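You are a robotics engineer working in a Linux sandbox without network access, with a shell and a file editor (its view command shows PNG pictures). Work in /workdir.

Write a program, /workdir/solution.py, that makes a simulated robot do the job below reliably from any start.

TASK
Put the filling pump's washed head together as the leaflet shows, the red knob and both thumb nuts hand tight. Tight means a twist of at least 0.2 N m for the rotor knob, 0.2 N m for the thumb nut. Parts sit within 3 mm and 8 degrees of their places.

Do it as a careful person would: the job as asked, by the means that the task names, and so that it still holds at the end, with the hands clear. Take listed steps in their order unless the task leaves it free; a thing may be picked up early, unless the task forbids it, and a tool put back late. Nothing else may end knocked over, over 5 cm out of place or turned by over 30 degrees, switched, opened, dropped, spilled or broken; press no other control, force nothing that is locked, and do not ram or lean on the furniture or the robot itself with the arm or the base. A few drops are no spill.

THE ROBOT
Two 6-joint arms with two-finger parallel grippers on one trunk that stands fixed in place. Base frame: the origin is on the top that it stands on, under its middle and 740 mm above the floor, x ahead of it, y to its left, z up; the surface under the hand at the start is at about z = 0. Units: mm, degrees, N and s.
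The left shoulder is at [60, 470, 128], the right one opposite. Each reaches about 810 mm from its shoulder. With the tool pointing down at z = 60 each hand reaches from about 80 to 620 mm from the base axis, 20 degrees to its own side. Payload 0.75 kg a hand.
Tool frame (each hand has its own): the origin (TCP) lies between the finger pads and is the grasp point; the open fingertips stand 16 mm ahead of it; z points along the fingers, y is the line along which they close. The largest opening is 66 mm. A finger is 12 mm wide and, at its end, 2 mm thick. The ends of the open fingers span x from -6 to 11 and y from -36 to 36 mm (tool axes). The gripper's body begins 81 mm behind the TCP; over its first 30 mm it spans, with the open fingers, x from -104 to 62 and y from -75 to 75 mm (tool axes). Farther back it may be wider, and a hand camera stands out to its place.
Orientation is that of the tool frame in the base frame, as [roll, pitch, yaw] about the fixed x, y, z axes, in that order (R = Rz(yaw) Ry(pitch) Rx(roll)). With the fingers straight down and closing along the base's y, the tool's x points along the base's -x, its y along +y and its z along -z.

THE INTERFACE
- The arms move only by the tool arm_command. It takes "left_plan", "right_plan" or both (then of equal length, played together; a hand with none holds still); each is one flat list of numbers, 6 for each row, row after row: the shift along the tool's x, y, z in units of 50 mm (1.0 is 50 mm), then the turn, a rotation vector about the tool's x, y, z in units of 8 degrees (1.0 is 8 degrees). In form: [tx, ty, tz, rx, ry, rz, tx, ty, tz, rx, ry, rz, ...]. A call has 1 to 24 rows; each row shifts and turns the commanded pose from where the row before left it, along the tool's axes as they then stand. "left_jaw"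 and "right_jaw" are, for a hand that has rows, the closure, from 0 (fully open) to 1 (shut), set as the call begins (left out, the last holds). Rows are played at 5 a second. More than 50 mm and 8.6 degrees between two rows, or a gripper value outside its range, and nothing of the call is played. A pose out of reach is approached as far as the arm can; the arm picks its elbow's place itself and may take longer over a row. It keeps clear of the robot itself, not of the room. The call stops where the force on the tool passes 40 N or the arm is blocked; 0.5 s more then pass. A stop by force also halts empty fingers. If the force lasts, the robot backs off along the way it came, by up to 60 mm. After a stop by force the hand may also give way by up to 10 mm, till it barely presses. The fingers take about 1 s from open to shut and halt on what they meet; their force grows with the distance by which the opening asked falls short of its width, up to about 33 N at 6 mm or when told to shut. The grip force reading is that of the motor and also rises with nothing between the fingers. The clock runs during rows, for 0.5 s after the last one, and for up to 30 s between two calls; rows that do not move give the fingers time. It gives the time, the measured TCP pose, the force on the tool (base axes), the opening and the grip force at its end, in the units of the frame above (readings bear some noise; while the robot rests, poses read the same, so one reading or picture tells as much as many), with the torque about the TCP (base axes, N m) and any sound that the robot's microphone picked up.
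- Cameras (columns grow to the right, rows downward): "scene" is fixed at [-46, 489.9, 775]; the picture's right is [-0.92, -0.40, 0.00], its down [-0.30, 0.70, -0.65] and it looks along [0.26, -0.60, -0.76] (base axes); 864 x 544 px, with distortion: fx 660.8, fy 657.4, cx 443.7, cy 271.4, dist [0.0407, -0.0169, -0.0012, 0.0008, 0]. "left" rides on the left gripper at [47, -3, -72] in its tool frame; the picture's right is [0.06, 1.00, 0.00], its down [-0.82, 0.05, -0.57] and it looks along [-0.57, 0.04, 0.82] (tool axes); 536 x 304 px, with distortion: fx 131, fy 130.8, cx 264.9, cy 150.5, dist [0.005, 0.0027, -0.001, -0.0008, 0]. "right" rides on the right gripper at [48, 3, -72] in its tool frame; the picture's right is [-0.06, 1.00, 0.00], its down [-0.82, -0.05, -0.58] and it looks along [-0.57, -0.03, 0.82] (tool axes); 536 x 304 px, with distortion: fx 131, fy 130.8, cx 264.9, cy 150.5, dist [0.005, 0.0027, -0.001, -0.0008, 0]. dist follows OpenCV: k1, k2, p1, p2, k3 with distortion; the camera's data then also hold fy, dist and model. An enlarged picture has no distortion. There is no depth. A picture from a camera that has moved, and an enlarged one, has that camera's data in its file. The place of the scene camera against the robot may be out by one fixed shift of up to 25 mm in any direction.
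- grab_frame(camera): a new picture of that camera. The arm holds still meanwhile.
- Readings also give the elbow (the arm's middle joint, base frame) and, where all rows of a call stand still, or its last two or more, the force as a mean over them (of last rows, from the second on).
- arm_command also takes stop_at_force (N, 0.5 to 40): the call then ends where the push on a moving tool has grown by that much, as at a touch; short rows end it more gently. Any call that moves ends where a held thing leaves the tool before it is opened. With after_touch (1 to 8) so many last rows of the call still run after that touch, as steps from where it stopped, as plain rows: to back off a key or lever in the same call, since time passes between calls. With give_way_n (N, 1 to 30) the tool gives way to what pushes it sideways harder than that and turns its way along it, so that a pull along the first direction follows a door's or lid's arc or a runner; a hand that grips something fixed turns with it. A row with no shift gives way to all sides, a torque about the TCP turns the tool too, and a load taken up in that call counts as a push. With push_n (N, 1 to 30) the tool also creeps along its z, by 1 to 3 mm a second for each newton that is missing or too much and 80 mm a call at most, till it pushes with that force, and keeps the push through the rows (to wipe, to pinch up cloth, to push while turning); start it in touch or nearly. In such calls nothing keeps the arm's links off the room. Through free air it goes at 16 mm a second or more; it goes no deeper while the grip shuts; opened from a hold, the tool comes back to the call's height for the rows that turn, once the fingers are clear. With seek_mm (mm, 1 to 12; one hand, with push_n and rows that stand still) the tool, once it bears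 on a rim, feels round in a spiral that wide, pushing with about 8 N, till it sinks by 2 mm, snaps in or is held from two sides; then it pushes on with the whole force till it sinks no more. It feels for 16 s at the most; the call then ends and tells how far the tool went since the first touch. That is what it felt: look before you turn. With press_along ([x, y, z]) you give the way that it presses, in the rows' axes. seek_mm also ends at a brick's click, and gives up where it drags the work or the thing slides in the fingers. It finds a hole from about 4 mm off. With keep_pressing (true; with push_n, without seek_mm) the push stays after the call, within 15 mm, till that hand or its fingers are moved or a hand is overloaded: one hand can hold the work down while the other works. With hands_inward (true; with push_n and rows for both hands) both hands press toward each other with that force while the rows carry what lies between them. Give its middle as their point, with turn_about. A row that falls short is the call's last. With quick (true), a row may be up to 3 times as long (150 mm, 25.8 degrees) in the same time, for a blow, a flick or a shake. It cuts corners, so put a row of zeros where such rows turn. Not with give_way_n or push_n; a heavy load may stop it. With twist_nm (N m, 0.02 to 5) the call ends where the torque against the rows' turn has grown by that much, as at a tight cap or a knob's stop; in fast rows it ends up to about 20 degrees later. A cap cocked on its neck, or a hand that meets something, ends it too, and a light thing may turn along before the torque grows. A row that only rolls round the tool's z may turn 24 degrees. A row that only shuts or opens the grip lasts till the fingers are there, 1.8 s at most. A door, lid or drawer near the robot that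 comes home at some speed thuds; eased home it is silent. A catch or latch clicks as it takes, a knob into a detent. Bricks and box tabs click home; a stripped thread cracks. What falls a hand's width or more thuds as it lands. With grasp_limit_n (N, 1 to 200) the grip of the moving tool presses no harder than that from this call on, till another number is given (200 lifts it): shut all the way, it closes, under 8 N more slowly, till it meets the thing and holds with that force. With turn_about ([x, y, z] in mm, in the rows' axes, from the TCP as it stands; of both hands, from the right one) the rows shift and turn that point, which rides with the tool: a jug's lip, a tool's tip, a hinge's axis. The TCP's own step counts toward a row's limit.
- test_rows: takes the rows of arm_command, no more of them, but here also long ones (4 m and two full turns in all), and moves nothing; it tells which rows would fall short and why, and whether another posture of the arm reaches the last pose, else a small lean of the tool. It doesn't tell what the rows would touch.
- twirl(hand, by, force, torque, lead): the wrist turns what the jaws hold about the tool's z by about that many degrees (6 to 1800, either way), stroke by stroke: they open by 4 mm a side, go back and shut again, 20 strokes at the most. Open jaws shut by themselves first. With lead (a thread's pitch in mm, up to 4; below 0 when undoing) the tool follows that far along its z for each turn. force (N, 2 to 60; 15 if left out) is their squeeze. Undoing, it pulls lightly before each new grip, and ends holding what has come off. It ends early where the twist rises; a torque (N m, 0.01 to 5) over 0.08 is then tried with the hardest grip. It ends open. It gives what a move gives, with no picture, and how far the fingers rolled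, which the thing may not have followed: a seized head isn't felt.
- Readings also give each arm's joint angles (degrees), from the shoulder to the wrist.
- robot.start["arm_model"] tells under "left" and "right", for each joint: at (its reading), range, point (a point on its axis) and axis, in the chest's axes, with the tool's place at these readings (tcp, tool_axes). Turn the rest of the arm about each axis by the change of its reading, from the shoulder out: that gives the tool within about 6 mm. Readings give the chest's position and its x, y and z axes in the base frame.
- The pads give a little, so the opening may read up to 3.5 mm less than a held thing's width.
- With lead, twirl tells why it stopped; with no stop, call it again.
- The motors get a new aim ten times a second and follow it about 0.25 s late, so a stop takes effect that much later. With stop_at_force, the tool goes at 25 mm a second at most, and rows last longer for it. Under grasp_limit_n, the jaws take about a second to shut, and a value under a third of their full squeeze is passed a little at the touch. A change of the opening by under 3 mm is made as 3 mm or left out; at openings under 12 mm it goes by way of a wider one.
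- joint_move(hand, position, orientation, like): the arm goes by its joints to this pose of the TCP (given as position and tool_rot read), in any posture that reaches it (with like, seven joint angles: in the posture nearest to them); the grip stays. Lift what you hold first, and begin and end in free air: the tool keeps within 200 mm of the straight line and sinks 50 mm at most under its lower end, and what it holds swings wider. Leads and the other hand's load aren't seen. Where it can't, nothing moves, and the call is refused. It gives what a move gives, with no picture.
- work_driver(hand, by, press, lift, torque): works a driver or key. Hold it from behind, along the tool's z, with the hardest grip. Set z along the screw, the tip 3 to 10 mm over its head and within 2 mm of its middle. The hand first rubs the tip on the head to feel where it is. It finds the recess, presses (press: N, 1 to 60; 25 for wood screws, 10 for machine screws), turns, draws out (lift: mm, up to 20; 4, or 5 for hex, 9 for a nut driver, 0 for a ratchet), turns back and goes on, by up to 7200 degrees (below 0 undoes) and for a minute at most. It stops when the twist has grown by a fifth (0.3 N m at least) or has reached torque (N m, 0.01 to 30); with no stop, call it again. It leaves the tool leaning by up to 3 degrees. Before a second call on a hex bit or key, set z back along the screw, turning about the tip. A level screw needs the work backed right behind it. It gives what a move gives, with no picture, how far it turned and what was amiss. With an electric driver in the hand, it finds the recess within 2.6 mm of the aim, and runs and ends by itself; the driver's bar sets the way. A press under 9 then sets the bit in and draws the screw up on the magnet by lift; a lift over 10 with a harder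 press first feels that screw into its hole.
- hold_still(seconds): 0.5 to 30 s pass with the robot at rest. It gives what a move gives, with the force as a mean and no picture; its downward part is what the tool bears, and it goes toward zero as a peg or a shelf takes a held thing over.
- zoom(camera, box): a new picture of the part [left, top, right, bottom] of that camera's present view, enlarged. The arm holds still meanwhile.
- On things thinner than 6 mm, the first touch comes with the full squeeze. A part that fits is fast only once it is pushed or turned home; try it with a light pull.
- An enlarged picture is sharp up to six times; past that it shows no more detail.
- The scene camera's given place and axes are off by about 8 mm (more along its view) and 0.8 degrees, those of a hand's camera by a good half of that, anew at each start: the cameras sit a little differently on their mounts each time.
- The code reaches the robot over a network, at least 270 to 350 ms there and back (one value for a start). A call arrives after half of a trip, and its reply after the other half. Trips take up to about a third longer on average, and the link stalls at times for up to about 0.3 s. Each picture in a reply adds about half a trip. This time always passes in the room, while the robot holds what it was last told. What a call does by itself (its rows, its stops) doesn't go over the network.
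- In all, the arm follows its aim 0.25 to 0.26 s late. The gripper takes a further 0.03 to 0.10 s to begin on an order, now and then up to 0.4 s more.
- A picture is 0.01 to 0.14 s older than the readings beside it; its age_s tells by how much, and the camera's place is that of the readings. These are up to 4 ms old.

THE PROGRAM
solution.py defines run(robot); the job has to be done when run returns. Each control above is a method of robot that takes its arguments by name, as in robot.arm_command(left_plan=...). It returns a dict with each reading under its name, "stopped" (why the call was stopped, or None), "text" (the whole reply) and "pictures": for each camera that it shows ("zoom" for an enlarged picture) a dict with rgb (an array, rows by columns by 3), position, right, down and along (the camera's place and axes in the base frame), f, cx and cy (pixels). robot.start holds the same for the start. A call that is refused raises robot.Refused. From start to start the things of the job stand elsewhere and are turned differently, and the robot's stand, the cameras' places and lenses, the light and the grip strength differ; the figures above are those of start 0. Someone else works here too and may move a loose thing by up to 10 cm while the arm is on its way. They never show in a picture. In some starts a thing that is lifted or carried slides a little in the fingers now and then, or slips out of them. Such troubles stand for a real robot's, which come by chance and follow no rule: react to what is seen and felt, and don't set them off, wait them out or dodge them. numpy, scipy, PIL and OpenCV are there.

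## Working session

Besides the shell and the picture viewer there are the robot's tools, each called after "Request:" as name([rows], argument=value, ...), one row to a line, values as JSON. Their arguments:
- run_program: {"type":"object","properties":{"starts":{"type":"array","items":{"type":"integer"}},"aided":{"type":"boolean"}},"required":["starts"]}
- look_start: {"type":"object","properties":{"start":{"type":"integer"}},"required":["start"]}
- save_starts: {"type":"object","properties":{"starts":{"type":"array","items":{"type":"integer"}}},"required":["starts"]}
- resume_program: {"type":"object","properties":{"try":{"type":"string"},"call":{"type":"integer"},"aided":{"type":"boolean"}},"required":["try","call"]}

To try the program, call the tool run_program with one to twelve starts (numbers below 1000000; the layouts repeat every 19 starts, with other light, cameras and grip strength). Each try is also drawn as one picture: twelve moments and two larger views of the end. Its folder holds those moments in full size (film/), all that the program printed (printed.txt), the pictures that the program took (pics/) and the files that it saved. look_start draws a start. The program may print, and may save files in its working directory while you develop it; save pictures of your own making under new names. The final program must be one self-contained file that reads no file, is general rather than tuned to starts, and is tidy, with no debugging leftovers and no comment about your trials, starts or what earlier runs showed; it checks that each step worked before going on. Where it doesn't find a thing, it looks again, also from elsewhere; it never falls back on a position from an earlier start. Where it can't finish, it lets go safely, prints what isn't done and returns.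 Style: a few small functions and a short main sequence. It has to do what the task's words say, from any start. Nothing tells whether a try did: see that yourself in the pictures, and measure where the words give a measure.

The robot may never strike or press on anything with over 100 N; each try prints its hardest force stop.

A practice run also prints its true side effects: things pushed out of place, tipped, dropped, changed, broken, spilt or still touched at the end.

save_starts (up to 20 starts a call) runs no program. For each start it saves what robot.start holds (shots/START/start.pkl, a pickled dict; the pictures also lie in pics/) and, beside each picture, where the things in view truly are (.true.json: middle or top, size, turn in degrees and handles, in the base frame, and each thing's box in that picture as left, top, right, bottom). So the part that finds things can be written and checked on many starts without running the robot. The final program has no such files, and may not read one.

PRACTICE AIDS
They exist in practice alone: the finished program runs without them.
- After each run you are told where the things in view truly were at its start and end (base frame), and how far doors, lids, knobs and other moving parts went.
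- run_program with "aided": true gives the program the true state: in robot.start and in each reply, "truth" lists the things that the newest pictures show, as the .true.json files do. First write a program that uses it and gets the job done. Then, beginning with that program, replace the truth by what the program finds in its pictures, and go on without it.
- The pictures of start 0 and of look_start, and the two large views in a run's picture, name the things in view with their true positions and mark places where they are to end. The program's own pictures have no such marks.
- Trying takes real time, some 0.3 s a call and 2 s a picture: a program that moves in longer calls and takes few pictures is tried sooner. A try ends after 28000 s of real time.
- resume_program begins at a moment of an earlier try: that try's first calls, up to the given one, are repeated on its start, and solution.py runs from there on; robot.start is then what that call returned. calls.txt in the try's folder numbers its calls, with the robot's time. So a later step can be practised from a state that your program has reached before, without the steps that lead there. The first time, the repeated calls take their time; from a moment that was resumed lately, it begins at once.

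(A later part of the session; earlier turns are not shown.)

```bash
cd /workdir; sed -n 480,940p solution.py
```

```text
                    break
            rows += list(steps)
            q, self.aim = goal, aims[-1]
        self.command(rows, gap)
        if step < 10:
            learnt = self.lag + np.array([1 - way, 1 + way]) * np.clip(goal - self.reading, -LAG, LAG) / 4
            self.lag = np.clip(learnt, [-2 * LAG, -0.3 * LAG], [0.3 * LAG, 2 * LAG])

    def settle(self, T, across, along, tries):
        """Go to a pose close by, and again until the hand has really got there."""
        for _ in range(tries):
            miss = (self.tool - T)[:3, 3]
            if norm(miss[:2]) < across and abs(miss[2]) < along and norm(turn_of(inv(T) @ self.tool)) < 0.8:
                break
            self.move(T, step=6)

    def travel(self, T, gap=None):
        """Go up, across and down to a pose, the last stretch slowly."""
        if not close(self.tool, T):
            way = self.route(T) or [lifted(self.tool), lifted(T)]
            self.move(*way, moved(T, UP * np.clip(TRAVEL_HEIGHT - T[2, 3], 0, 12)), gap=gap)
            if T[2, 3] >= TRAVEL_HEIGHT:
                return
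        self.move(T, step=6, gap=gap)

    def rise(self, by):
        self.move(moved(self.tool, UP * 12), moved(self.tool, UP * by), step=10)

    def park(self):
        spot = pose((300, 400 * self.sign, TRAVEL_HEIGHT)) @ DOWN
        if not close(self.tool, spot):
            self.travel(spot)

    def grip(self, gap, force=200):
        self.command(np.zeros((2, 6)), gap, grasp_limit_n=force)

    def roll(self, to, step=22, **options):
        """Turn the wrist alone to that angle. Tells whether it got there without being stopped."""
        angle = to - self.aim[5]
        count, self.aim = int(abs(angle) / step) + 1, np.r_[self.aim[:5], to]
        with suppress(Trouble):
            self.command([[0, 0, 0, 0, 0, angle / count / 8]] * count, **options)
            return True
        return False

    def look(self, points, margin=10):
        """An enlarged picture that takes in these points, with the fingers blanked out."""
        p = carry(inv(self.tool @ self.mount), points)
        depth = np.maximum(p[:, 2:], 20)
        uv = self.lens["f"] * p[:, :2] / depth + [self.lens["cx"], self.lens["cy"]]
        size, pad = np.array(self.lens["rgb"].shape[1::-1]), self.lens["f"] * margin / depth
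        low, high = np.clip([(uv - pad).min(0), (uv + pad).max(0)], 0, size)
        half = size / 2 * np.clip(((high - low) / size).max(), 1 / 6, 0.6)
        centre = np.clip((low + high) / 2, half, size - half)
        corners = np.r_[centre - half, centre + half].round().astype(int).tolist()
        picture = self.robot.zoom(camera=self.side, box=corners)["pictures"]["zoom"]
        self.reading = joints(self.shoulder, moved(camera_of(picture), -self.camera_bias) @ inv(self.given_mount))
        view = View(picture, self.tool @ self.mount)
        if self.mount is not self.given_mount:
            for outline in Fingers(self.gap).outlines:
                view.blank(carry(self.tool, outline))
        return view

    def find_fingers(self):
        """Find where the camera really sits on the hand."""
        for yaw in (30, -30, 60):
            view = self.look(carry(self.tool, [[5, 45, 16], [5, -45, 16], [-14, 0, -20]]), 12)
            guesses = spread(self.tool, (-12, -4, 4, 12), range(-18, 19, 3))
            X, score = match(view, Fingers(self.gap), guesses, 6, 1.0, slack=(20, 20, 0.3, 0.3), keep=10)[0]
            if score > 0.75:
                self.mount = inv(X) @ view.camera
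                return
            self.move(pose((220, 260 * self.sign, 260), UP * yaw) @ DOWN)
        raise Trouble(f"the {self.side} camera doesn't show the fingers")


# ---------------------------------------------------------------- the things

@dataclass(eq=False)
class Kind:
    name: str
    model: Model
    tint: tuple         # logs of red and of blue over green, and of its least brightness over the picture's
    rests: list         # the turns in which it may lie about
    width: float        # between the fingers
    hold: tuple         # the point of it that is gripped
    depth: float        # how far the fingertips reach past that point
    grips: tuple        # the turns of the hand about it in which it can be gripped
    fits: tuple         # the turns in which it fits
    entry: float        # height of its underside where it meets its guides
    seat: float         # and where it is home
    screwed: bool = False
    broad: bool = False  # in the hand, it hides the studs


@dataclass(eq=False)
class Thing:
    kind: Kind
    pose: np.ndarray
    score: float = 1.0

    @property
    def solid(self):
        return self.kind.model, self.pose

    @property
    def middle(self):
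        return carry(self.pose, self.kind.model.middle)

    @property
    def points(self):
        return carry(self.pose, self.kind.model.points)

    @property
    def bottom(self):
        return self.points[:, 2].min()

    def overlaps(self, other):
        return norm(self.middle - other.middle) < 0.65 * max(self.kind.model.radius, other.kind.model.radius) + 6


def rests(yaws, tilts=(0,)):
    return [about("z", yaw) @ about("x", tilt) for tilt in tilts for yaw in yaws]


PINS = [(18.5, 0), (0, 18.5), (-18.5, 0), (0, -18.5)]
STUDS = [(50, 6), (-50, 6)]
DECK = 62.5  # height of the pump's top; the pump's frame lies under its shaft, with y to its back
ANY, QUARTERS = tuple(range(0, 360, 15)), (0, 90, 180, 270)
FRONT, BEHIND = 90, 270  # grips on a tab, by the side that the camera is on; from behind it sees little of the pump
TEAL, RED, ORANGE = (-0.72, 0, -2), (0.75, -0.08, -2), (0.2, -0.33, -1)
WHITE, STEEL, BLACK = (0.04, -0.07, 0), (0.02, -0.04, -0.5), (0, 0, -3)

BODY = Model([(0, DECK - 1, box(84, 79, 5))], 6)
POSTS = Model([(DECK, 64.1, disc(13.6)), (64.1, 97.3, box(5.7, 5.7)), (97.3, 115.4, disc(3.95, bevel=1))]
              + [(DECK, 124, disc(4, x, y, 1)) for x, y in STUDS])
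PUMP = Group([(BODY, pose()), (Model(POSTS.solids, 3), pose())])
BOARD = Model([(0, 6, box(105, 95, 8))] + [(6, 16, disc(3, -60, y)) for y in (-67.5, -22.5, 22.5, 67.5)], 5)
PAGE = Model([(0, 304, box(0.5, 210))], 6)  # the leaflet's front, which leans back by 30 degrees
LEAFLET = Model([(-20, 310, box(50, 222, x=38))], 60)

ROTOR = Kind(
    "rotor", Model([(0, 11.5, disc(27), box(6.5, 6.5))] + [(11.5, 39, disc(3, x, y, 1.2)) for x, y in PINS]),
    TEAL, rests(ANY[:6]), 54, (0, 0, 6), 3, ANY, QUARTERS, 115.4, 64.1)
ROLLER = Kind(
    "roller", Model([(0, 19.8, disc(8.5), disc(3.4, bevel=1))], 1),
    WHITE, rests([0]) + rests(ANY[:12], [90]), 17, (0, 0, 10), 4, ANY, ANY, 103.1, 75.6)
DISC = Kind(
    "disc", Model([(0, 8.9, disc(27), disc(4.4), *[disc(3.4, x, y) for x, y in PINS])]),
    TEAL, rests(ANY[:6]), 54, (0, 0, 5), 3, ANY, QUARTERS, 115.4, 97.3)
KNOB = Kind(
    "knob", Model([(0, 4.1, disc(7.8), disc(4.3)), (4.1, 20, disc(13), disc(4.3))], 1),
    RED, rests([0], [0, 180]) + rests(ANY, [90]), 26, (0, 0, 11), 5, ANY, ANY, 115.4, 106.2, screwed=True)
TRACK = Kind(
    "track", Model([(0, 45.5, box(62, 28, 6, y=18), disc(30.5), *[disc(4.6, x, y) for x, y in STUDS]),
                    (12, 44.6, box(10.5, 10.9, 1, y=56.8))], 2),
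    BLACK, rests(range(0, 360, 8)), 21, (0, 61.5, 33), 7, (FRONT, BEHIND), (0,), 124, DECK, broad=True)
COVER = Kind(
    "cover", Model([(0, 4.5, box(62, 41, 8.3, y=5), disc(16.5), *[disc(4.7, x, y) for x, y in STUDS]),
                    (4.5, 24, box(17.5, 6.6, 1.5, y=33))], 2),
    ORANGE, rests(range(0, 360, 8)), 35, (0, 33, 14), 5, (FRONT, BEHIND), (0,), 124, 108, broad=True)
NUT = Kind(
    "thumb nut", Model([(0, 4.1, disc(7.8), disc(4.3)), (4.1, 14, disc(13), disc(4.3))], 1),
    STEEL, rests([0], [0, 180]) + rests(ANY[::3], [22, 44]) + rests(ANY, [90]),
    26, (0, 0, 9), 5.5, ANY, ANY, 124, 112.5, screwed=True)
SEQUENCE = [ROTOR, ROLLER, ROLLER, ROLLER, ROLLER, DISC, KNOB, TRACK, COVER, NUT, NUT]
KINDS = [TRACK, COVER, DISC, ROTOR, KNOB, NUT, ROLLER]  # the easiest to tell come first


# ---------------------------------------------------------------- finding the pump

def overview(robot):
    height, width = robot.start["pictures"]["scene"]["rgb"].shape[:2]
    picture = robot.zoom(camera="scene", box=[0, 0, width, height])["pictures"]["zoom"]
    return View(picture, camera_of(picture))


def locate_leaflet(view):
    """The leaflet, if it is seen. The hands must keep off it, and its drawings look like parts."""
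    guesses = [pose((x, y, 0), UP * yaw) @ about("y", 30)
               for x, y, yaw in product(range(360, 600, 60), range(-160, 161, 80), range(-12, 13, 3))]
    X, score = match(view, PAGE, guesses, 45, grain=3.0, slack=(15, 6, 1, 3), keep=8)[0]
    return [(LEAFLET, X)] * bool(score > 0.5)


def locate_pump(view):
    """Likely poses of the pump."""
    guesses = [pose((x, y, 0), UP * yaw) for x, y, yaw in product((160, 260, 360), (-100, 0, 100), range(0, 360, 6))]
    return match(view, PUMP, guesses, 60, grain=2.5, slack=(15, 15, 1.5, 1.5), keep=8)


def heading(arm, point):
    x, y, _ = point - arm.shoulder
    return np.degrees(np.arctan2(y, x))


def viewpoint(arm, point, back, lean=0, side=0, roll=0):
    """A pose of the hand that looks at a point from back mm away, leaning toward the arm's own shoulder."""
    facing = pose(point, UP * (heading(arm, point) + side))
    return facing @ about("y", -lean) @ about("z", roll - side) @ DOWN @ pose(-UP * back)


def solve_zero_errors(arms, sightings, pump):
    """Set the arms' zero errors so that all sightings agree on one level pump. Gives the pump's pose."""
    def placed(x):
        return pose((x[0], x[1], 0), UP * x[2])

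    def misfit(x):
        errors = dict(zip(arms, x[3:].reshape(-1, 6)))
        misses = [inv(placed(x)) @ forward(arm.shoulder, q + errors[arm]) @ seen for arm, q, seen in sightings]
        weighted = [np.r_[(carry(M, UP * 95) - UP * 95) / 0.4, turn_of(M) / 0.2] for M in misses]
        return np.r_[np.ravel(weighted), x[3:] / 2]

    start = np.r_[pump[:2, 3], np.degrees(np.arctan2(pump[1, 0], pump[0, 0])), *[arm.zero_error for arm in arms]]
    x = least_squares(misfit, start, loss="soft_l1").x
    for arm, error in zip(arms, x[3:].reshape(-1, 6)):
        arm.zero_error = error
    return placed(x)


def sight_pump(arm, pump, rough):
    """The pump's pose as the hand's camera sees it, or None."""
    view = arm.look(carry(pump, POSTS.points), 35 if rough else 15)
    if rough:
        guesses = spread(pump, (-30, -10, 10, 30), (-10, 10), (-4, 4, 176, 184), carry(pump, (0, 3, 0)))
    else:
        guesses = spread(pump, (-7, 7), (-6, 0, 6), (-2, 2))
    X, score = match(view, POSTS, guesses, 12, grain=1.5, slack=(15, 15, 8, 8), keep=10)[0]
    return X if score > 0.55 else None


def calibrate(arms, pump):
    """Look at the pump from several sides with each arm. Gives its pose."""
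    sightings = []
    for arm in arms:
        count = 0
        for stance in [(110, 25, 0, 0), (90, 28, 45, 80), (220, 45, 0, 0), (90, 28, -45, -80), (130, 35, 20, -40)]:
            arm.travel(viewpoint(arm, carry(pump, UP * 90), *stance))
            seen = sight_pump(arm, pump, rough=count == 0)
            if seen is not None:
                sightings.append((arm, arm.reading, inv(arm.tool) @ seen))
                pump, count = solve_zero_errors(arms, sightings, seen), count + 1
            if count == 4:
                break
        arm.park()
        if count < 2:
            raise Trouble("the pump wasn't found")
    return pump


# ---------------------------------------------------------------- finding the parts

def tinted(view, kind):
    """Which pixels have the colour of that kind of part."""
    green = view.tone[..., 1]
    hue = view.tone[..., [0, 2]] - green[..., None]
    return (norm(hue - kind.tint[:2], axis=2) < 0.22) & (green > np.median(green) + kind.tint[2])


def share_tinted(view, mask, thing):
    """How much of a thing's picture has its colour."""
    patch = np.zeros(mask.shape, np.uint8)
    cv2.fillConvexPoly(patch, cv2.convexHull(np.int32(view.pixel(thing.points))), 1)
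    return mask[patch > 0].sum() / (patch.sum() + 1)


def all_round(view, thing):
    """A part's score, held down to what its worst direction bears out: a long straight edge is no part."""
    _, uv, n = view.contour(*thing.solid)
    if len(uv) < 15:
        return 0.0
    at, weight = view.peaks(uv, n, 4)
    agree = (weight * np.exp(-at ** 2)).max(1)
    return min(thing.score, eigvalsh(n.T * agree @ n, n.T @ n + 2.5 * np.eye(2))[0] + 0.08)


def search(view, kind, turns, spots, blockers):
    """The parts of a kind that rest in one of these turns near one of these spots."""
    model, mask, found, reach = kind.model, tinted(view, kind), [], 40
    turns = [moved(T, -np.r_[carry(T, model.middle)[:2], carry(T, model.points)[:, 2].min()]) for T in turns]
    for spot in spots:
        (u, v), r = view.pixel(spot).astype(int), int(view.scale(spot) * (reach + model.radius))
        if not view.shows(spot)[0] or mask[max(v - r, 0):v + r, max(u - r, 0):u + r].sum() < 100:
            continue
        for X, score in match(view, model, [moved(T, spot) for T in turns], reach, 0.9, (), (5, 5, 15, 15), 12, 3):
            thing = Thing(kind, X, score)
            shown = len(view.in_sight(thing.points, blockers)) / len(model.points)
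            if abs(thing.bottom - spot[2]) < 12 and shown > 0.65 and share_tinted(view, mask, thing) > 0.3:
                found.append(Thing(kind, X, all_round(view, thing) * (0.8 + 0.2 * shown)))
    return found


def refit(view, thing, blockers, reach, turns=()):
    """A part as a picture shows it: within reach mm of its known place, leaning a little or in one of these turns."""
    model, axis = thing.kind.model, thing.pose[:3, 2]
    leans = [(0, 0, 0), swing(axis, UP * np.sign(axis[2]))] + [18 * T[:3, 0] for T in rests(QUARTERS)]
    guesses = [moved(thing.pose, UP * z, lean, thing.middle) for z in (-4, 0, 4) for lean in leans]
    guesses += [moved(T, thing.middle - carry(T, model.middle)) for T in turns]
    return Thing(thing.kind, *match(view, model, guesses, reach, 0.6, blockers, (5, 5, 12, 12), keep=8)[0])


def inspect(arm, thing, blockers, reach):
    """A close look at a loose part. A round one may lie in any way; its hub is at the end that explains more edges."""
    view, kind = arm.look(thing.points, reach), thing.kind
    fits = [refit(view, thing, blockers, reach, kind.rests * (kind.fits is ANY))]
    if kind.screwed:
        flipped = fits[0].pose @ moved(pose(), turn=(180, 0, 0), pivot=kind.hold)
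        fits.append(refit(view, Thing(kind, flipped), blockers, 4))
    seen = max(fits, key=lambda fit: (fit.score - 0.27) * len(view.contour(*fit.solid, blockers)[0]))
    return replace(seen, score=max(all_round(view, fit) for fit in fits))


def sift(found, known, wanted, least):
    """The known things, and the best of the new finds that don't stand in them or in one another."""
    things = list(known)
    for kind in KINDS:
        finds = sorted((t for t in found if t.kind is kind and t.score > least), key=lambda t: -t.score)
        for thing in finds:
            if sum(t.kind is kind for t in things) < wanted.count(kind) and not any(map(thing.overlaps, things)):
                things.append(thing)
    return things


# ---------------------------------------------------------------- choosing a grasp

FINGER = np.array([[-81, -33, 25, 8, 42], [-50, -25, 21, 6, 42], [-35, -20, 18, 5, 25], [16, -1.4, 8.5, 0, 1.6]])
HOUSING = np.array([p for x, y, z in [((-35, 30), (-75, 75), (-125, -81)), ((-104, -35), (-23, 23), (-140, -81)),
                                      ((30, 64), (-12, 12), (-95, -66))]
                    for p in product(np.linspace(*x, 4), np.linspace(*y, 5), z)])
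STANDS = Model([(0, 500, disc(50))]
               + [(0, height, disc(r, 60, y)) for height, r in ((20, 108), (140, 75)) for y in (470, -470)], 50)
SPARE = 10  # how much wider than a part the fingers open
HOVER = 12  # how far over its guides a part is lined up
WORST = 150  # the cost from which a plan isn't tried


@lru_cache
def hand_points(gap):
    """Points all over the hand and where its fingertips close, and the room that each should have."""
    points = [HOUSING]
    for z in (16, 12, 8, 3, -3, -10, -18, -26, -35, -43, -50, -65, -81):
        x0, x1, y0, y1 = (np.interp(z, FINGER[:, 0], c) for c in FINGER.T[1:])
        points += [list(product(np.linspace(x0, x1, 4), (side * (y0 + gap / 2), side * (y1 + gap / 2)), [z]))
                   for side in (1, -1)]
    points = np.vstack(points)
    closing = list(product(np.linspace(-3, 10, 5), (gap / 2 - 3.5, 3.5 - gap / 2), (15, 10)))
    return np.vstack([points, closing]), np.r_[2.5 + 0.08 * (16 - points[:, 2]), np.ones(len(closing))]


def crowding(points, room, obstacles):
    """A cost for points that come too near the table or other things."""
    gaps = [points[:, 2] + 0.5]
    for model, X in obstacles:
        if norm(points - carry(X, model.middle), axis=1).min() < model.radius + 10:
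            gaps.append(model.distance(carry(inv(X), points)) + (0.5 if model is BOARD else 0))
    return sum(max((room - gap).max(), 0) ** 2 for gap in gaps)


def above(T, height):
    """A pose of the hand from which it can come down to T with the fingers passing on both sides of a part."""
    way = UP - T[:3, 1] * T[2, 1]
    return moved(T, height * way / norm(way))


def awkwardness(arm, T, rise, gap, obstacles):
    """A cost for having the hand at T, with this opening, and lifting it by rise mm."""
    cost = (tilt_of(T @ DOWN) / 30) ** 2
    wrist = carry(T, -HAND * UP)
    if T[2, 2] > -0.3 or (wrist[0] < 65 and wrist[1] * arm.sign < 90):
        return np.inf
    for P in (T, moved(T, UP * rise)):
        q = joints(arm.shoulder, P)
        spare = np.minimum(q - JOINT_RANGE[0], JOINT_RANGE[1] - q)
        if spare.min() < 0:
            return np.inf
        cost += np.maximum(1 - spare / [10, 10, 26, 30, 10, 25], 0) ** 2 @ [3, 3, 7, 3, 3, 3] + (q[3] / 90) ** 2
    points, room = hand_points(gap)
    return cost + crowding(carry(T, points), room, obstacles)


@dataclass
class Grasp:
    tool: np.ndarray    # the tool's pose in the part's frame
    lean: float         # the angle between the fingers and the part's axis
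    cost: float


def grasps(kind):
    """The ways to grip a part; one that lies on its head is gripped less deeply."""
    pad = pose((0 if kind.screwed else -3, 0, kind.depth - 16))
    leans = (0, 10, 20, 30) + tuple(range(40, 151, 10)) * (kind.fits is ANY)
    return [Grasp(pose(kind.hold - UP * 3 * (abs(lean) > 125), UP * yaw) @ about("y", lean) @ DOWN @ pad, abs(lean),
                  8 * (kind.broad and yaw == BEHIND))
            for yaw in kind.grips for lean in sorted({*leans, *np.negative(leans)})]


def alike(thing):
    """The poses that a part's present one can't be told from; a round part gets a level y axis."""
    kind, X = thing.kind, thing.pose
    if kind.fits is not ANY or not 8 < tilt_of(X) < 172:
        return [X]
    X = X @ about("z", np.degrees(np.arctan2(X[2, 1], X[2, 0])))
    flipped = moved(X, turn=X[:3, 1] * 180, pivot=thing.middle)
    return [X, flipped] if kind is ROLLER and tilt_of(X) > 60 else [X]


@dataclass
class Plan:
    cost: float
    arm: Arm = None
    start: np.ndarray = None
    grasp: Grasp = None
    goal: np.ndarray = None
    final: bool = False

    @property
    def tool(self):
        return self.start @ self.grasp.tool


def best_plan(arms, thing, obstacles, bias, goals, rise, lean_cost):
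    """The best way to take a part to one of the goals (each a cost and a pose), which it meets from rise mm above."""
    picks = [Plan(awkwardness(arm, X @ grasp.tool, 25, thing.kind.width + SPARE, obstacles + [thing.solid])
                  + grasp.cost + lean_cost(grasp.lean) + bias(arm, X @ grasp.tool), arm, X, grasp)
             for arm, X, grasp in product(arms, alike(thing), grasps(thing.kind)) if lean_cost(grasp.lean) < np.inf]
    best, known = Plan(WORST), {}
    for pick in sorted(picks, key=lambda p: p.cost):
        plans = []
        for cost, goal in goals:
            if pick.cost + cost < best.cost:
                T = goal @ pick.grasp.tool
                key = (pick.arm, *np.round(T.ravel(), 2))
                if key not in known:
                    known[key] = awkwardness(pick.arm, T, rise, thing.kind.width + 6, obstacles)
                plans.append(replace(pick, cost=pick.cost + cost + known[key], goal=goal))
        plans = sorted((plan for plan in plans if plan.cost < best.cost), key=lambda p: p.cost)[:3]
        if plans and pick.arm.reaches(pick.tool):
            best = next((plan for plan in plans if plan.arm.reaches(plan.goal @ plan.grasp.tool)), best)
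    return best


# ---------------------------------------------------------------- the table as the robot knows it

TILES = [(x, y, 3) for x in range(-110, 550, 70) for y in range(-420, 421, 70)]
LEDGE = [(x, y, DECK) for x in (-55, 0, 55) for y in (-57, 57)]  # where a part can be stood on the pump
OUTLOOKS = [(x, y) for y in (-215, 215) for x in (350, 270, 190, 115)]
MORE_OUTLOOKS = [(350, 0), (260, 0), (170, 0)] + [(x, side * y) for side in (1, -1) for x, y in
                                                  ((35, 215), (-45, 215), (330, 400), (230, 400))]
LEANS = [pose(turn=29 * T[:3, 0]) for T in rests(ANY[::3])]
POSSIBLE, LIKELY, SURE = 0.5, 0.56, 0.64  # shares of a part's edges that the pictures show


class Cell:
    def __init__(self, robot):
        self.robot, self.arms = robot, [Arm(robot, "right"), Arm(robot, "left")]
        self.pump, self.leaflet, self.board, self.loose, self.fitted = None, [], [], [], []
        self.last_seen = {}  # for each kind, where one was last lost sight of
        self.chosen, self.failed = pose(), []  # the tool's pose in the latest grasp, and in those that came to nothing

    def head(self):
        """The pump's posts and what has been fitted to them, in the pump's frame."""
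```

```bash
cd /workdir; sed -n 940,1400p solution.py
```

```text
        """The pump's posts and what has been fitted to them, in the pump's frame."""
        return [(POSTS, pose())] + [thing.solid for thing in self.fitted]

    def spot(self, kind):
        """Where on the pump the next part of this kind goes."""
        count = sum(thing.kind is kind for thing in self.fitted)
        return pose((*{ROLLER: PINS, NUT: STUDS}.get(kind, [(0, 0)])[count], kind.seat))

    def solids(self, but=None):
        built = [(model, self.pump @ X) for model, X in [(BODY, pose())] + self.head()]
        return built + self.board + [thing.solid for thing in self.loose if thing is not but]

    def obstacles(self, but):
        return self.solids(but) + self.leaflet + [(STANDS, pose())]

    def use(self, arm):
        """Get the other arm out of this one's way."""
        for other in self.arms:
            if other is not arm:
                other.park()
        return arm

    def handiest(self, point):
        """The arm that reaches a point with ease; if both do, the one that is down there already."""
        costs = [max(norm((point - arm.shoulder)[:2]), 520) - (arm.tool[2, 3] < 185) for arm in self.arms]
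        return self.use(self.arms[np.argmin(costs)])

    def clear_hands(self):
        """Open and lift any hand that is down among the things."""
        for arm in self.arms:
            arm.relax()
            if arm.tool[2, 3] < TRAVEL_HEIGHT - 40:
                with suppress(Trouble):
                    arm.grip(min(arm.gap + 8, 66))
                    arm.rise(40)

    def find_pump(self):
        for arm in self.arms:
            arm.relax()
            arm.find_fingers()
            arm.park()
        view = overview(self.robot)
        for guess, _ in locate_pump(view)[:3]:
            with suppress(Trouble):
                self.pump = calibrate(self.arms, guess)
                view.camera[:3, 3] += carry(self.pump, PUMP.middle) - carry(guess, PUMP.middle)
                self.leaflet = locate_leaflet(view)
                return
        raise Trouble("the pump wasn't found")

    def follow_pump(self, arm, blockers=(), wide=False, turn=1.0):
        """Measure the pump afresh, since it slides when it is pushed; its yaw may change by about that turn."""
        reach, guesses = (36, spread(self.pump, yaws=range(-9, 10, 3))) if wide else (12, [self.pump])
        view, head = arm.look(carry(self.pump, POSTS.points), reach * 2 / 3), Group(self.head())
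        X, score = match(view, head, guesses, reach, 0.6, blockers, (3, 0.05, 0.05, turn), keep=12)[0]
        if score > 0.33 and len(view.contour(head, X, blockers)[0]) > 90:
            self.pump = X

    def find_board(self):
        arm = self.use(self.arms[1])
        arm.travel(pose((215, 215, 270)) @ DOWN)
        view = arm.look([(60, 50, 0), (60, 380, 0), (440, 215, 0)])
        guesses = spread(pose((250, 215, 0)), range(-105, 106, 30), yaws=range(-18, 19, 3))
        X, score = match(view, BOARD, guesses, 17, 2.0, self.solids(), (9, 1, 0.2, 3), keep=12)[0]
        self.board = [(BOARD, pose((*X[:2, 3], 0), UP * turn_of(X)[2]))] * bool(score > 0.35)

    def scan(self, x, y, kinds, found, leaning=False):
        """Add to found the parts of these kinds that a hand sees from high over that place, each seen twice."""
        arm = self.use(self.arms[int(y >= 0)])
        arm.travel(pose((x, y, TRAVEL_HEIGHT)) @ DOWN, 66)
        view = arm.look([(x - 100, y - 180, 10), (x - 100, y + 180, 10), (x + 70, y, 10)], 2)
        fitted = [Thing(thing.kind, self.pump @ thing.pose) for thing in self.fitted]
        head = [(side, 10, min(thing.middle[2] + 5, 110)) for thing in fitted[-1:] for side in (-30, 30)]
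        spots = np.vstack([TILES, carry(self.pump, LEDGE + [(-45, 0, DECK), (45, 0, DECK)] + head)])
        for kind in kinds:
            sure = [thing for thing in fitted + self.loose + found if thing.kind is kind and thing.score > SURE]
            turns = [lean @ T for lean in LEANS for T in kind.rests] if leaning else kind.rests
            finds = search(view, kind, turns, spots, [(BODY, self.pump)] + self.leaflet)
            for thing in sift(finds, sure, SEQUENCE + KINDS, 0.42):
                if not any(map(thing.overlaps, self.loose + sure)):
                    seen = inspect(arm, thing, [], 8)
                    failures = sum(norm(T[:3, 3] - seen.middle) < 20 for T in self.failed)
                    score = 0.35 * thing.score + 0.65 * seen.score - 0.02 * failures
                    found.append(Thing(kind, moved(seen.pose, UP * max(-seen.bottom, 0)), score))

    def survey(self):
        found = []
        for x, y in OUTLOOKS:
            self.scan(x, y, KINDS, found)
        self.loose = sift(found, [], SEQUENCE, LIKELY)

    def find(self, kind):
        """A loose part of this kind; if none is known, it is looked for, first where it was lost, then as leaning."""
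        found, wanted = [], SEQUENCE[len(self.fitted):]
        best = np.add(self.last_seen.get(kind, (200, 200))[:2], (30, 0))
        outlooks = sorted(OUTLOOKS + MORE_OUTLOOKS, key=lambda at: norm((at - best) * (1.5, 1)))
        for leaning in (False, True):
            for x, y in outlooks[:6] if leaning else outlooks:
                if not any(thing.kind is kind for thing in self.loose):
                    self.scan(x, y, [kind], found, leaning)
                    self.loose = sift(found, self.loose, wanted, SURE)
            self.loose = sift(found, self.loose, [kind], POSSIBLE)
        for thing in self.loose:
            if thing.kind is kind:
                return thing
        raise Trouble(f"no {kind.name} was found")

    def lose(self, thing):
        self.loose.remove(thing)
        self.last_seen[thing.kind] = thing.middle
        self.failed.append(pose(thing.middle))


# ---------------------------------------------------------------- taking a part

def clearings(arm, thing, obstacles):
    """Where a part can lie on the bare table with its top toward the arm, each with a cost for the lack of room."""
    spots = np.array([(x, y, 3) for x in range(110, 400, 25) for y in range(-40, 320, 25)])
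    room = np.min([model.distance(carry(inv(X), spots)) + 30 * (model is BOARD) for model, X in obstacles], 0)
    lying = pose(UP * thing.kind.width / 2) @ about("y", -90) @ pose(-thing.kind.model.middle)
    return [(20 - room[i] / 10, pose(spots[i] * [1, 1, 0], UP * (heading(arm, spots[i]) + yaw)) @ lying)
            for i in np.argsort(-room)[:4] for yaw in (-30, 0, 30)]


def choose(cell, thing, loyalty=0):
    """Plan to fit a part at once if that goes well; else to stand it on the pump, or to lay it where there is room.

    A grasp that the hand is poised for costs less by the loyalty; one that has failed costs more."""
    def bias(arm, T):
        return 12 * sum(close(T, failed) for failed in cell.failed) - loyalty * close(arm.tool, above(T, 30))

    kind, obstacles = thing.kind, cell.obstacles(but=thing)
    seats = [(0, cell.pump @ cell.spot(kind) @ about("z", yaw)) for yaw in kind.fits]
    take_to = partial(best_plan, cell.arms, thing, obstacles, bias)
    plans = [take_to(seats, kind.entry - kind.seat + HOVER, lambda lean: (lean / 15) ** 2 if lean <= 30 else np.inf)]
    plans[0].final = True
    if plans[0].cost > 6 and len(kind.fits) > 1:
        free = [at for at in LEDGE if kind is not NUT or at[1] < 0]
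        ledges = [(6, cell.pump @ pose(at, UP * yaw)) for at in free for yaw in ANY[::2]]
        plans.append(take_to(ledges, 20, lambda lean: 0 if lean < 75 else np.inf))
    if min(plan.cost for plan in plans) > 25 and tilt_of(thing.pose) > 60:
        plans.append(take_to(clearings(cell.arms[1], thing, obstacles), 20, lambda lean: 0))
    plan = min(plans, key=lambda p: p.cost)
    if not plan.arm:
        cell.lose(thing)
        raise Trouble(f"the {kind.name} is out of reach")
    cell.chosen = plan.tool
    return plan


def approach(cell, thing):
    """Hover over a part, and look and plan again until the plan holds."""
    plan = choose(cell, thing)
    for loyalty in (1, 4, 12, 30):
        cell.use(plan.arm).travel(above(plan.tool, 30), thing.kind.width + SPARE)
        seen = inspect(plan.arm, thing, cell.solids(but=thing), 15)
        if seen.score < 0.43:
            cell.lose(thing)
            raise Trouble(f"the {thing.kind.name} isn't where it was")
        thing.pose = seen.pose
        plan = choose(cell, thing, loyalty)
        if close(plan.arm.tool, above(plan.tool, 30)):
            return plan
    raise Trouble(f"no steady way to grip the {thing.kind.name}")


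class Load:
    """A part in a hand, from its pick-up until it is let go."""

    def __init__(self, cell, thing, plan):
        self.cell, self.thing, self.kind, self.plan, self.arm = cell, thing, thing.kind, plan, plan.arm
        self.held = inv(plan.grasp.tool)

    @property
    def pose(self):
        return self.arm.tool @ self.held

    def caught(self):
        return abs(self.arm.gap + 1 - self.kind.width) < 3.5

    def pick(self):
        arm, T = self.arm, self.plan.tool
        arm.move(above(T, 25), above(T, 14), step=6, gap=self.kind.width + SPARE)
        arm.move(above(T, 6), step=4)
        arm.settle(T, 1.5, 2, 3)
        self.held = inv(arm.tool) @ self.plan.start
        self.held[1, 3] -= carry(self.held, self.kind.hold)[1]
        arm.grip(0)
        if not self.caught():
            raise Trouble(f"the {self.kind.name} wasn't caught")
        self.cell.loose.remove(self.thing)
        arm.rise(35)
        self.look()

    def look(self):
        """Measure how the part lies in the fingers; if it isn't plainly as it was, it is looked for more widely."""
        kind, fits = self.kind, []
        view = self.arm.look(carry(self.pose, kind.model.points), 6)
        for slides, leans in [((-3, 0, 3), (-8, 0, 8)), (range(-9, 10, 3), range(-40, 41, 10))]:
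            guesses = [self.arm.tool @ moved(self.held, UP * z, (0, lean, 0), carry(self.held, kind.hold))
                       for z in slides for lean in leans]
            if not fits or fits[0][1] < 0.55:
                fits += match(view, kind.model, guesses, max(slides) + 3, 0.4, [], (4, 4, 8, 8), keep=5)
        X, score = max(fits, key=lambda fit: fit[1])
        if score < 0.35 or not self.caught():
            raise Trouble(f"the {kind.name} isn't seen in the hand")
        self.held = inv(self.arm.tool) @ X

    def set_down(self, goal):
        self.arm.travel(moved(goal, UP * 20) @ inv(self.held))
        with suppress(Trouble):
            self.look()
        for height in (10, 4, 0, -2):
            if (self.pose - goal)[2, 3] > 0 and not self.arm.bears:
                self.arm.move(moved(goal, UP * height) @ inv(self.held), step=4)
        self.cell.loose.insert(0, Thing(self.kind, goal))
        self.let_go(35)

    def let_go(self, lift):
        self.arm.grip(max(self.arm.gap, self.kind.width) + 7)
        self.arm.rise(lift)
        self.arm.relax()

    def give_up(self):
        """Put the part back if it is still held; else remember where the hand lost it."""
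        self.arm.relax()
        if self.thing in self.cell.loose:
            self.let_go(35)
        elif self.arm.gap > 5 and self.arm.reply[self.arm.side + "_grip_force"] > 5:
            self.set_down(self.plan.start)
        else:
            self.cell.last_seen[self.kind] = self.arm.tool[:3, 3]


# ---------------------------------------------------------------- putting a part on its guides

class Fitting:
    """A held part on its way onto its guides."""

    def __init__(self, load):
        self.load, self.kind, self.arm, self.cell = load, load.kind, load.arm, load.cell
        self.spot, self.entry = inv(load.cell.pump) @ load.plan.goal, self.kind.entry - self.kind.seat

    def tool_at(self, height):
        return moved(self.cell.pump @ self.spot, UP * height) @ inv(self.load.held)

    @property
    def offset(self):
        """Where the part is from its seat."""
        return (self.load.pose - self.cell.pump @ self.spot)[:3, 3]

    @property
    def height(self):
        return self.offset[2]

    def look(self):
        """Measure the held part and the pump from one place."""
        self.load.look()
        self.cell.follow_pump(self.arm, [(self.kind.model, self.load.pose)], turn=0.02 if self.kind.broad else 1)
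        if norm(turn_of(self.load.plan.grasp.tool @ self.load.held)) > 25 and self.kind.fits is not ANY:
            raise Trouble(f"the {self.kind.name} has slipped in the fingers")

    def line_up(self):
        self.arm.travel(self.tool_at(self.entry + HOVER))
        self.look()
        self.arm.move(self.tool_at(self.entry + 7), step=4)
        self.look()
        self.arm.settle(self.tool_at(self.entry + 4), 0.7, 2.5, 5)

    def lower(self, to):
        """Go down step by step. Tells whether the part got there without being held up."""
        aim = self.height
        with suppress(Trouble):
            while self.height > to + 1 and aim > to - 4:
                aim = max(aim - (4 if aim > self.entry - 6 or aim < to + 8 else 7), to - 4)
                self.arm.move(self.tool_at(aim), step=10)
                if self.height > aim + 7 or norm(self.offset[:2]) > 3 or self.arm.bears:
                    break
        askew = max(norm(self.offset[:2]) - 1, 0) * self.kind.screwed  # then it may only lean on the thread's tip
        return self.height < to + 2.5 - 2 * askew

    def seek(self):
        """Feel round for the way in. That bends the arm, so a part that has sunk only a little is measured again."""
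        self.arm.command(np.zeros((2, 6)), push_n=6, seek_mm=3, press_along=(-UP @ self.arm.tool[:3, :3]).tolist())
        self.arm.relax()
        if self.kind.screwed:
            self.look()

    def slide_on(self):
        """Slide the part home or, if it is screwed, onto the tip of its thread, and let go of it."""
        depth = self.entry - 3.8 if self.kind.screwed else 0
        for turn in (0, 2.5, -5):
            self.spot = self.spot @ about("z", turn * (self.kind is DISC))  # the rotor has some play on its shaft
            self.line_up()
            if self.lower(depth) or self.seek() or self.lower(depth):
                return self.load.let_go(self.entry - depth + 20)
            self.arm.rise(self.entry + HOVER - self.height)
        raise Trouble(f"the {self.kind.name} doesn't go on")


def check(cell, kind, arm=None):
    """The next part of a kind, if it is seen on its guides: by a hand that is there already, or from two sides."""
    thread = (kind.entry - kind.seat) * kind.screwed
    for roll in [None] * bool(arm) + [40, -40]:
        middle = carry(cell.pump @ cell.spot(kind), kind.model.middle)
        if roll:
            arm = cell.handiest(middle)
            arm.travel(viewpoint(arm, middle, 100, 15, roll=roll))
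        halfway = cell.spot(kind) @ pose(UP * thread / 2)
        cell.follow_pump(arm, [(kind.model, cell.pump @ halfway)], wide=bool(roll))
        meant = Thing(kind, cell.pump @ halfway)
        cell.loose = [thing for thing in cell.loose if not (thing.kind is kind and thing.overlaps(meant))]
        seen = refit(arm.look(meant.points, 8), meant, cell.solids(), 8)
        miss = inv(meant.pose) @ seen.pose
        if seen.score > 0.45 and norm(miss[:2, 3]) < 3 and abs(miss[2, 3]) < 3 + thread / 2 and norm(turn_of(miss)) < 7:
            return seen
    cell.loose[:0] = [seen] * bool(seen.score > 0.55)
    return None


def preview(cell, plan):
    """Measure the pump from straight above, with the empty hand turned as it will be when it brings the part."""
    T = plan.goal @ plan.grasp.tool
    cell.use(plan.arm).travel(moved(T, carry(cell.pump, UP * 190) - T[:3, 3]), 30)
    for wide in (True, False):
        cell.follow_pump(plan.arm, wide=wide)


def put_on(cell, kind):
    """Fetch a part, changing the grip on it as often as needed, and put it on the pump. Gives the arm that did it."""
    for _ in range(5):
        thing = cell.find(kind)
        if kind.broad:
            preview(cell, choose(cell, thing))
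        load = Load(cell, thing, approach(cell, thing))
        try:
            load.pick()
            if load.plan.final:
                Fitting(load).slide_on()
                return load.arm
            load.set_down(load.plan.goal)
        except Trouble:
            load.give_up()
            raise
    raise Trouble(f"no good grip on the {kind.name}")


# ---------------------------------------------------------------- screwing

STROKE = 160        # the wrist turns from minus to plus this angle
LIGHT, FIRM = 10, 200
ENOUGH, AMPLE = 0.27, 0.3  # N m as read; both leave room for the wrist's own friction


def over(arm, thing):
    """The tool's pose at the start of a stroke: upright, unless the arm has to lean it a little to reach."""
    for lean in range(7):
        T = viewpoint(arm, carry(thing.pose, thing.kind.hold), 16 - thing.kind.depth, lean)
        if joints(arm.shoulder, T)[2] > 23:
            break
    return T @ about("z", -STROKE - joints(arm.shoulder, T)[5])


def regrip(arm, thing):
    """Open, turn the wrist back and centre the fingers on a part that sits on its thread."""
    arm.grip(thing.kind.width + SPARE)
    arm.move(moved(arm.tool, UP * max(thing.points[:, 2].max() + 18 - arm.tool[2, 3], 0)))
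    arm.roll(-STROKE)
    seen = refit(arm.look(thing.points, 10), thing, [], 10)
    if seen.score < 0.35:
        raise Trouble(f"the {thing.kind.name} isn't seen on its thread")
    thing.pose = pose(seen.pose[:3, 3])
    arm.move(moved(over(arm, thing), UP * 8), step=5)
    arm.settle(over(arm, thing), 1.3, 2, 4)


def squeeze(arm, thing, force):
    arm.grip(0, force)
    if abs(arm.gap + 1 - thing.kind.width) > 3.5:
        raise Trouble(f"the {thing.kind.name} isn't on its thread")


def tighten(arm):
    """Turn on until the twist is ample or the stroke ends. Gives the greatest twist."""
    twists = [0]
    if not arm.roll(STROKE - 40, 7, twist_nm=0.2):
        while max(twists) < AMPLE and len(twists) < 7 and arm.aim[5] < STROKE:
            arm.roll(arm.aim[5] + 5)
            twists.append(arm.twist)
    return max(twists)


def screw_home(cell, thing):
    """Run a part down with a light grip, then tighten it until a fresh, firm grip finds it tight and seated."""
    arm = cell.handiest(thing.middle)
    arm.travel(moved(over(arm, thing), UP * 25), thing.kind.width + SPARE)
    near_seat, tight = False, 0
    for _ in range(20):
        regrip(arm, thing)
        left = thing.pose[2, 3] - thing.kind.seat
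        near_seat = left < (3.5 if near_seat else 2)
        squeeze(arm, thing, FIRM if near_seat else LIGHT)
        if near_seat:
            tight = tight + 1 if tighten(arm) > ENOUGH else 0
        else:
            near_seat = not arm.roll(STROKE, twist_nm=0.1)
        if tight == 2:
            break
    arm.grip(thing.kind.width + SPARE)
    arm.rise(35)
    if tight < 2:
        raise Trouble(f"the {thing.kind.name} isn't tight")


# ---------------------------------------------------------------- the job

def fit(cell, kind):
    """Put the next part in its place, trying again when something goes wrong."""
    cell.failed = []
    for attempt in range(8):
        try:
            thing = attempt and check(cell, kind) or check(cell, kind, put_on(cell, kind))
            if not thing:
                cell.last_seen[kind] = cell.pump[:3, 3]
                raise Trouble(f"the {kind.name} doesn't sit in its place")
            if kind.screwed:
                screw_home(cell, thing)
            cell.fitted.append(Thing(kind, cell.spot(kind)))
            return
        except Trouble as trouble:
            print(f"trying again: {trouble}")
            cell.failed.append(cell.chosen)
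            cell.clear_hands()
    raise Trouble(f"the {kind.name} couldn't be fitted")


def run(robot):
    cell = Cell(robot)
    try:
        cell.find_pump()
        cell.find_board()
        cell.survey()
        for kind in SEQUENCE:
            fit(cell, kind)
    except (Trouble, robot.Refused) as trouble:
        print(f"{trouble}; not done:", ", ".join(kind.name for kind in SEQUENCE[len(cell.fitted):]))
    with suppress(Trouble, robot.Refused):
        cell.clear_hands()
        for arm in cell.arms:
            arm.park()
```

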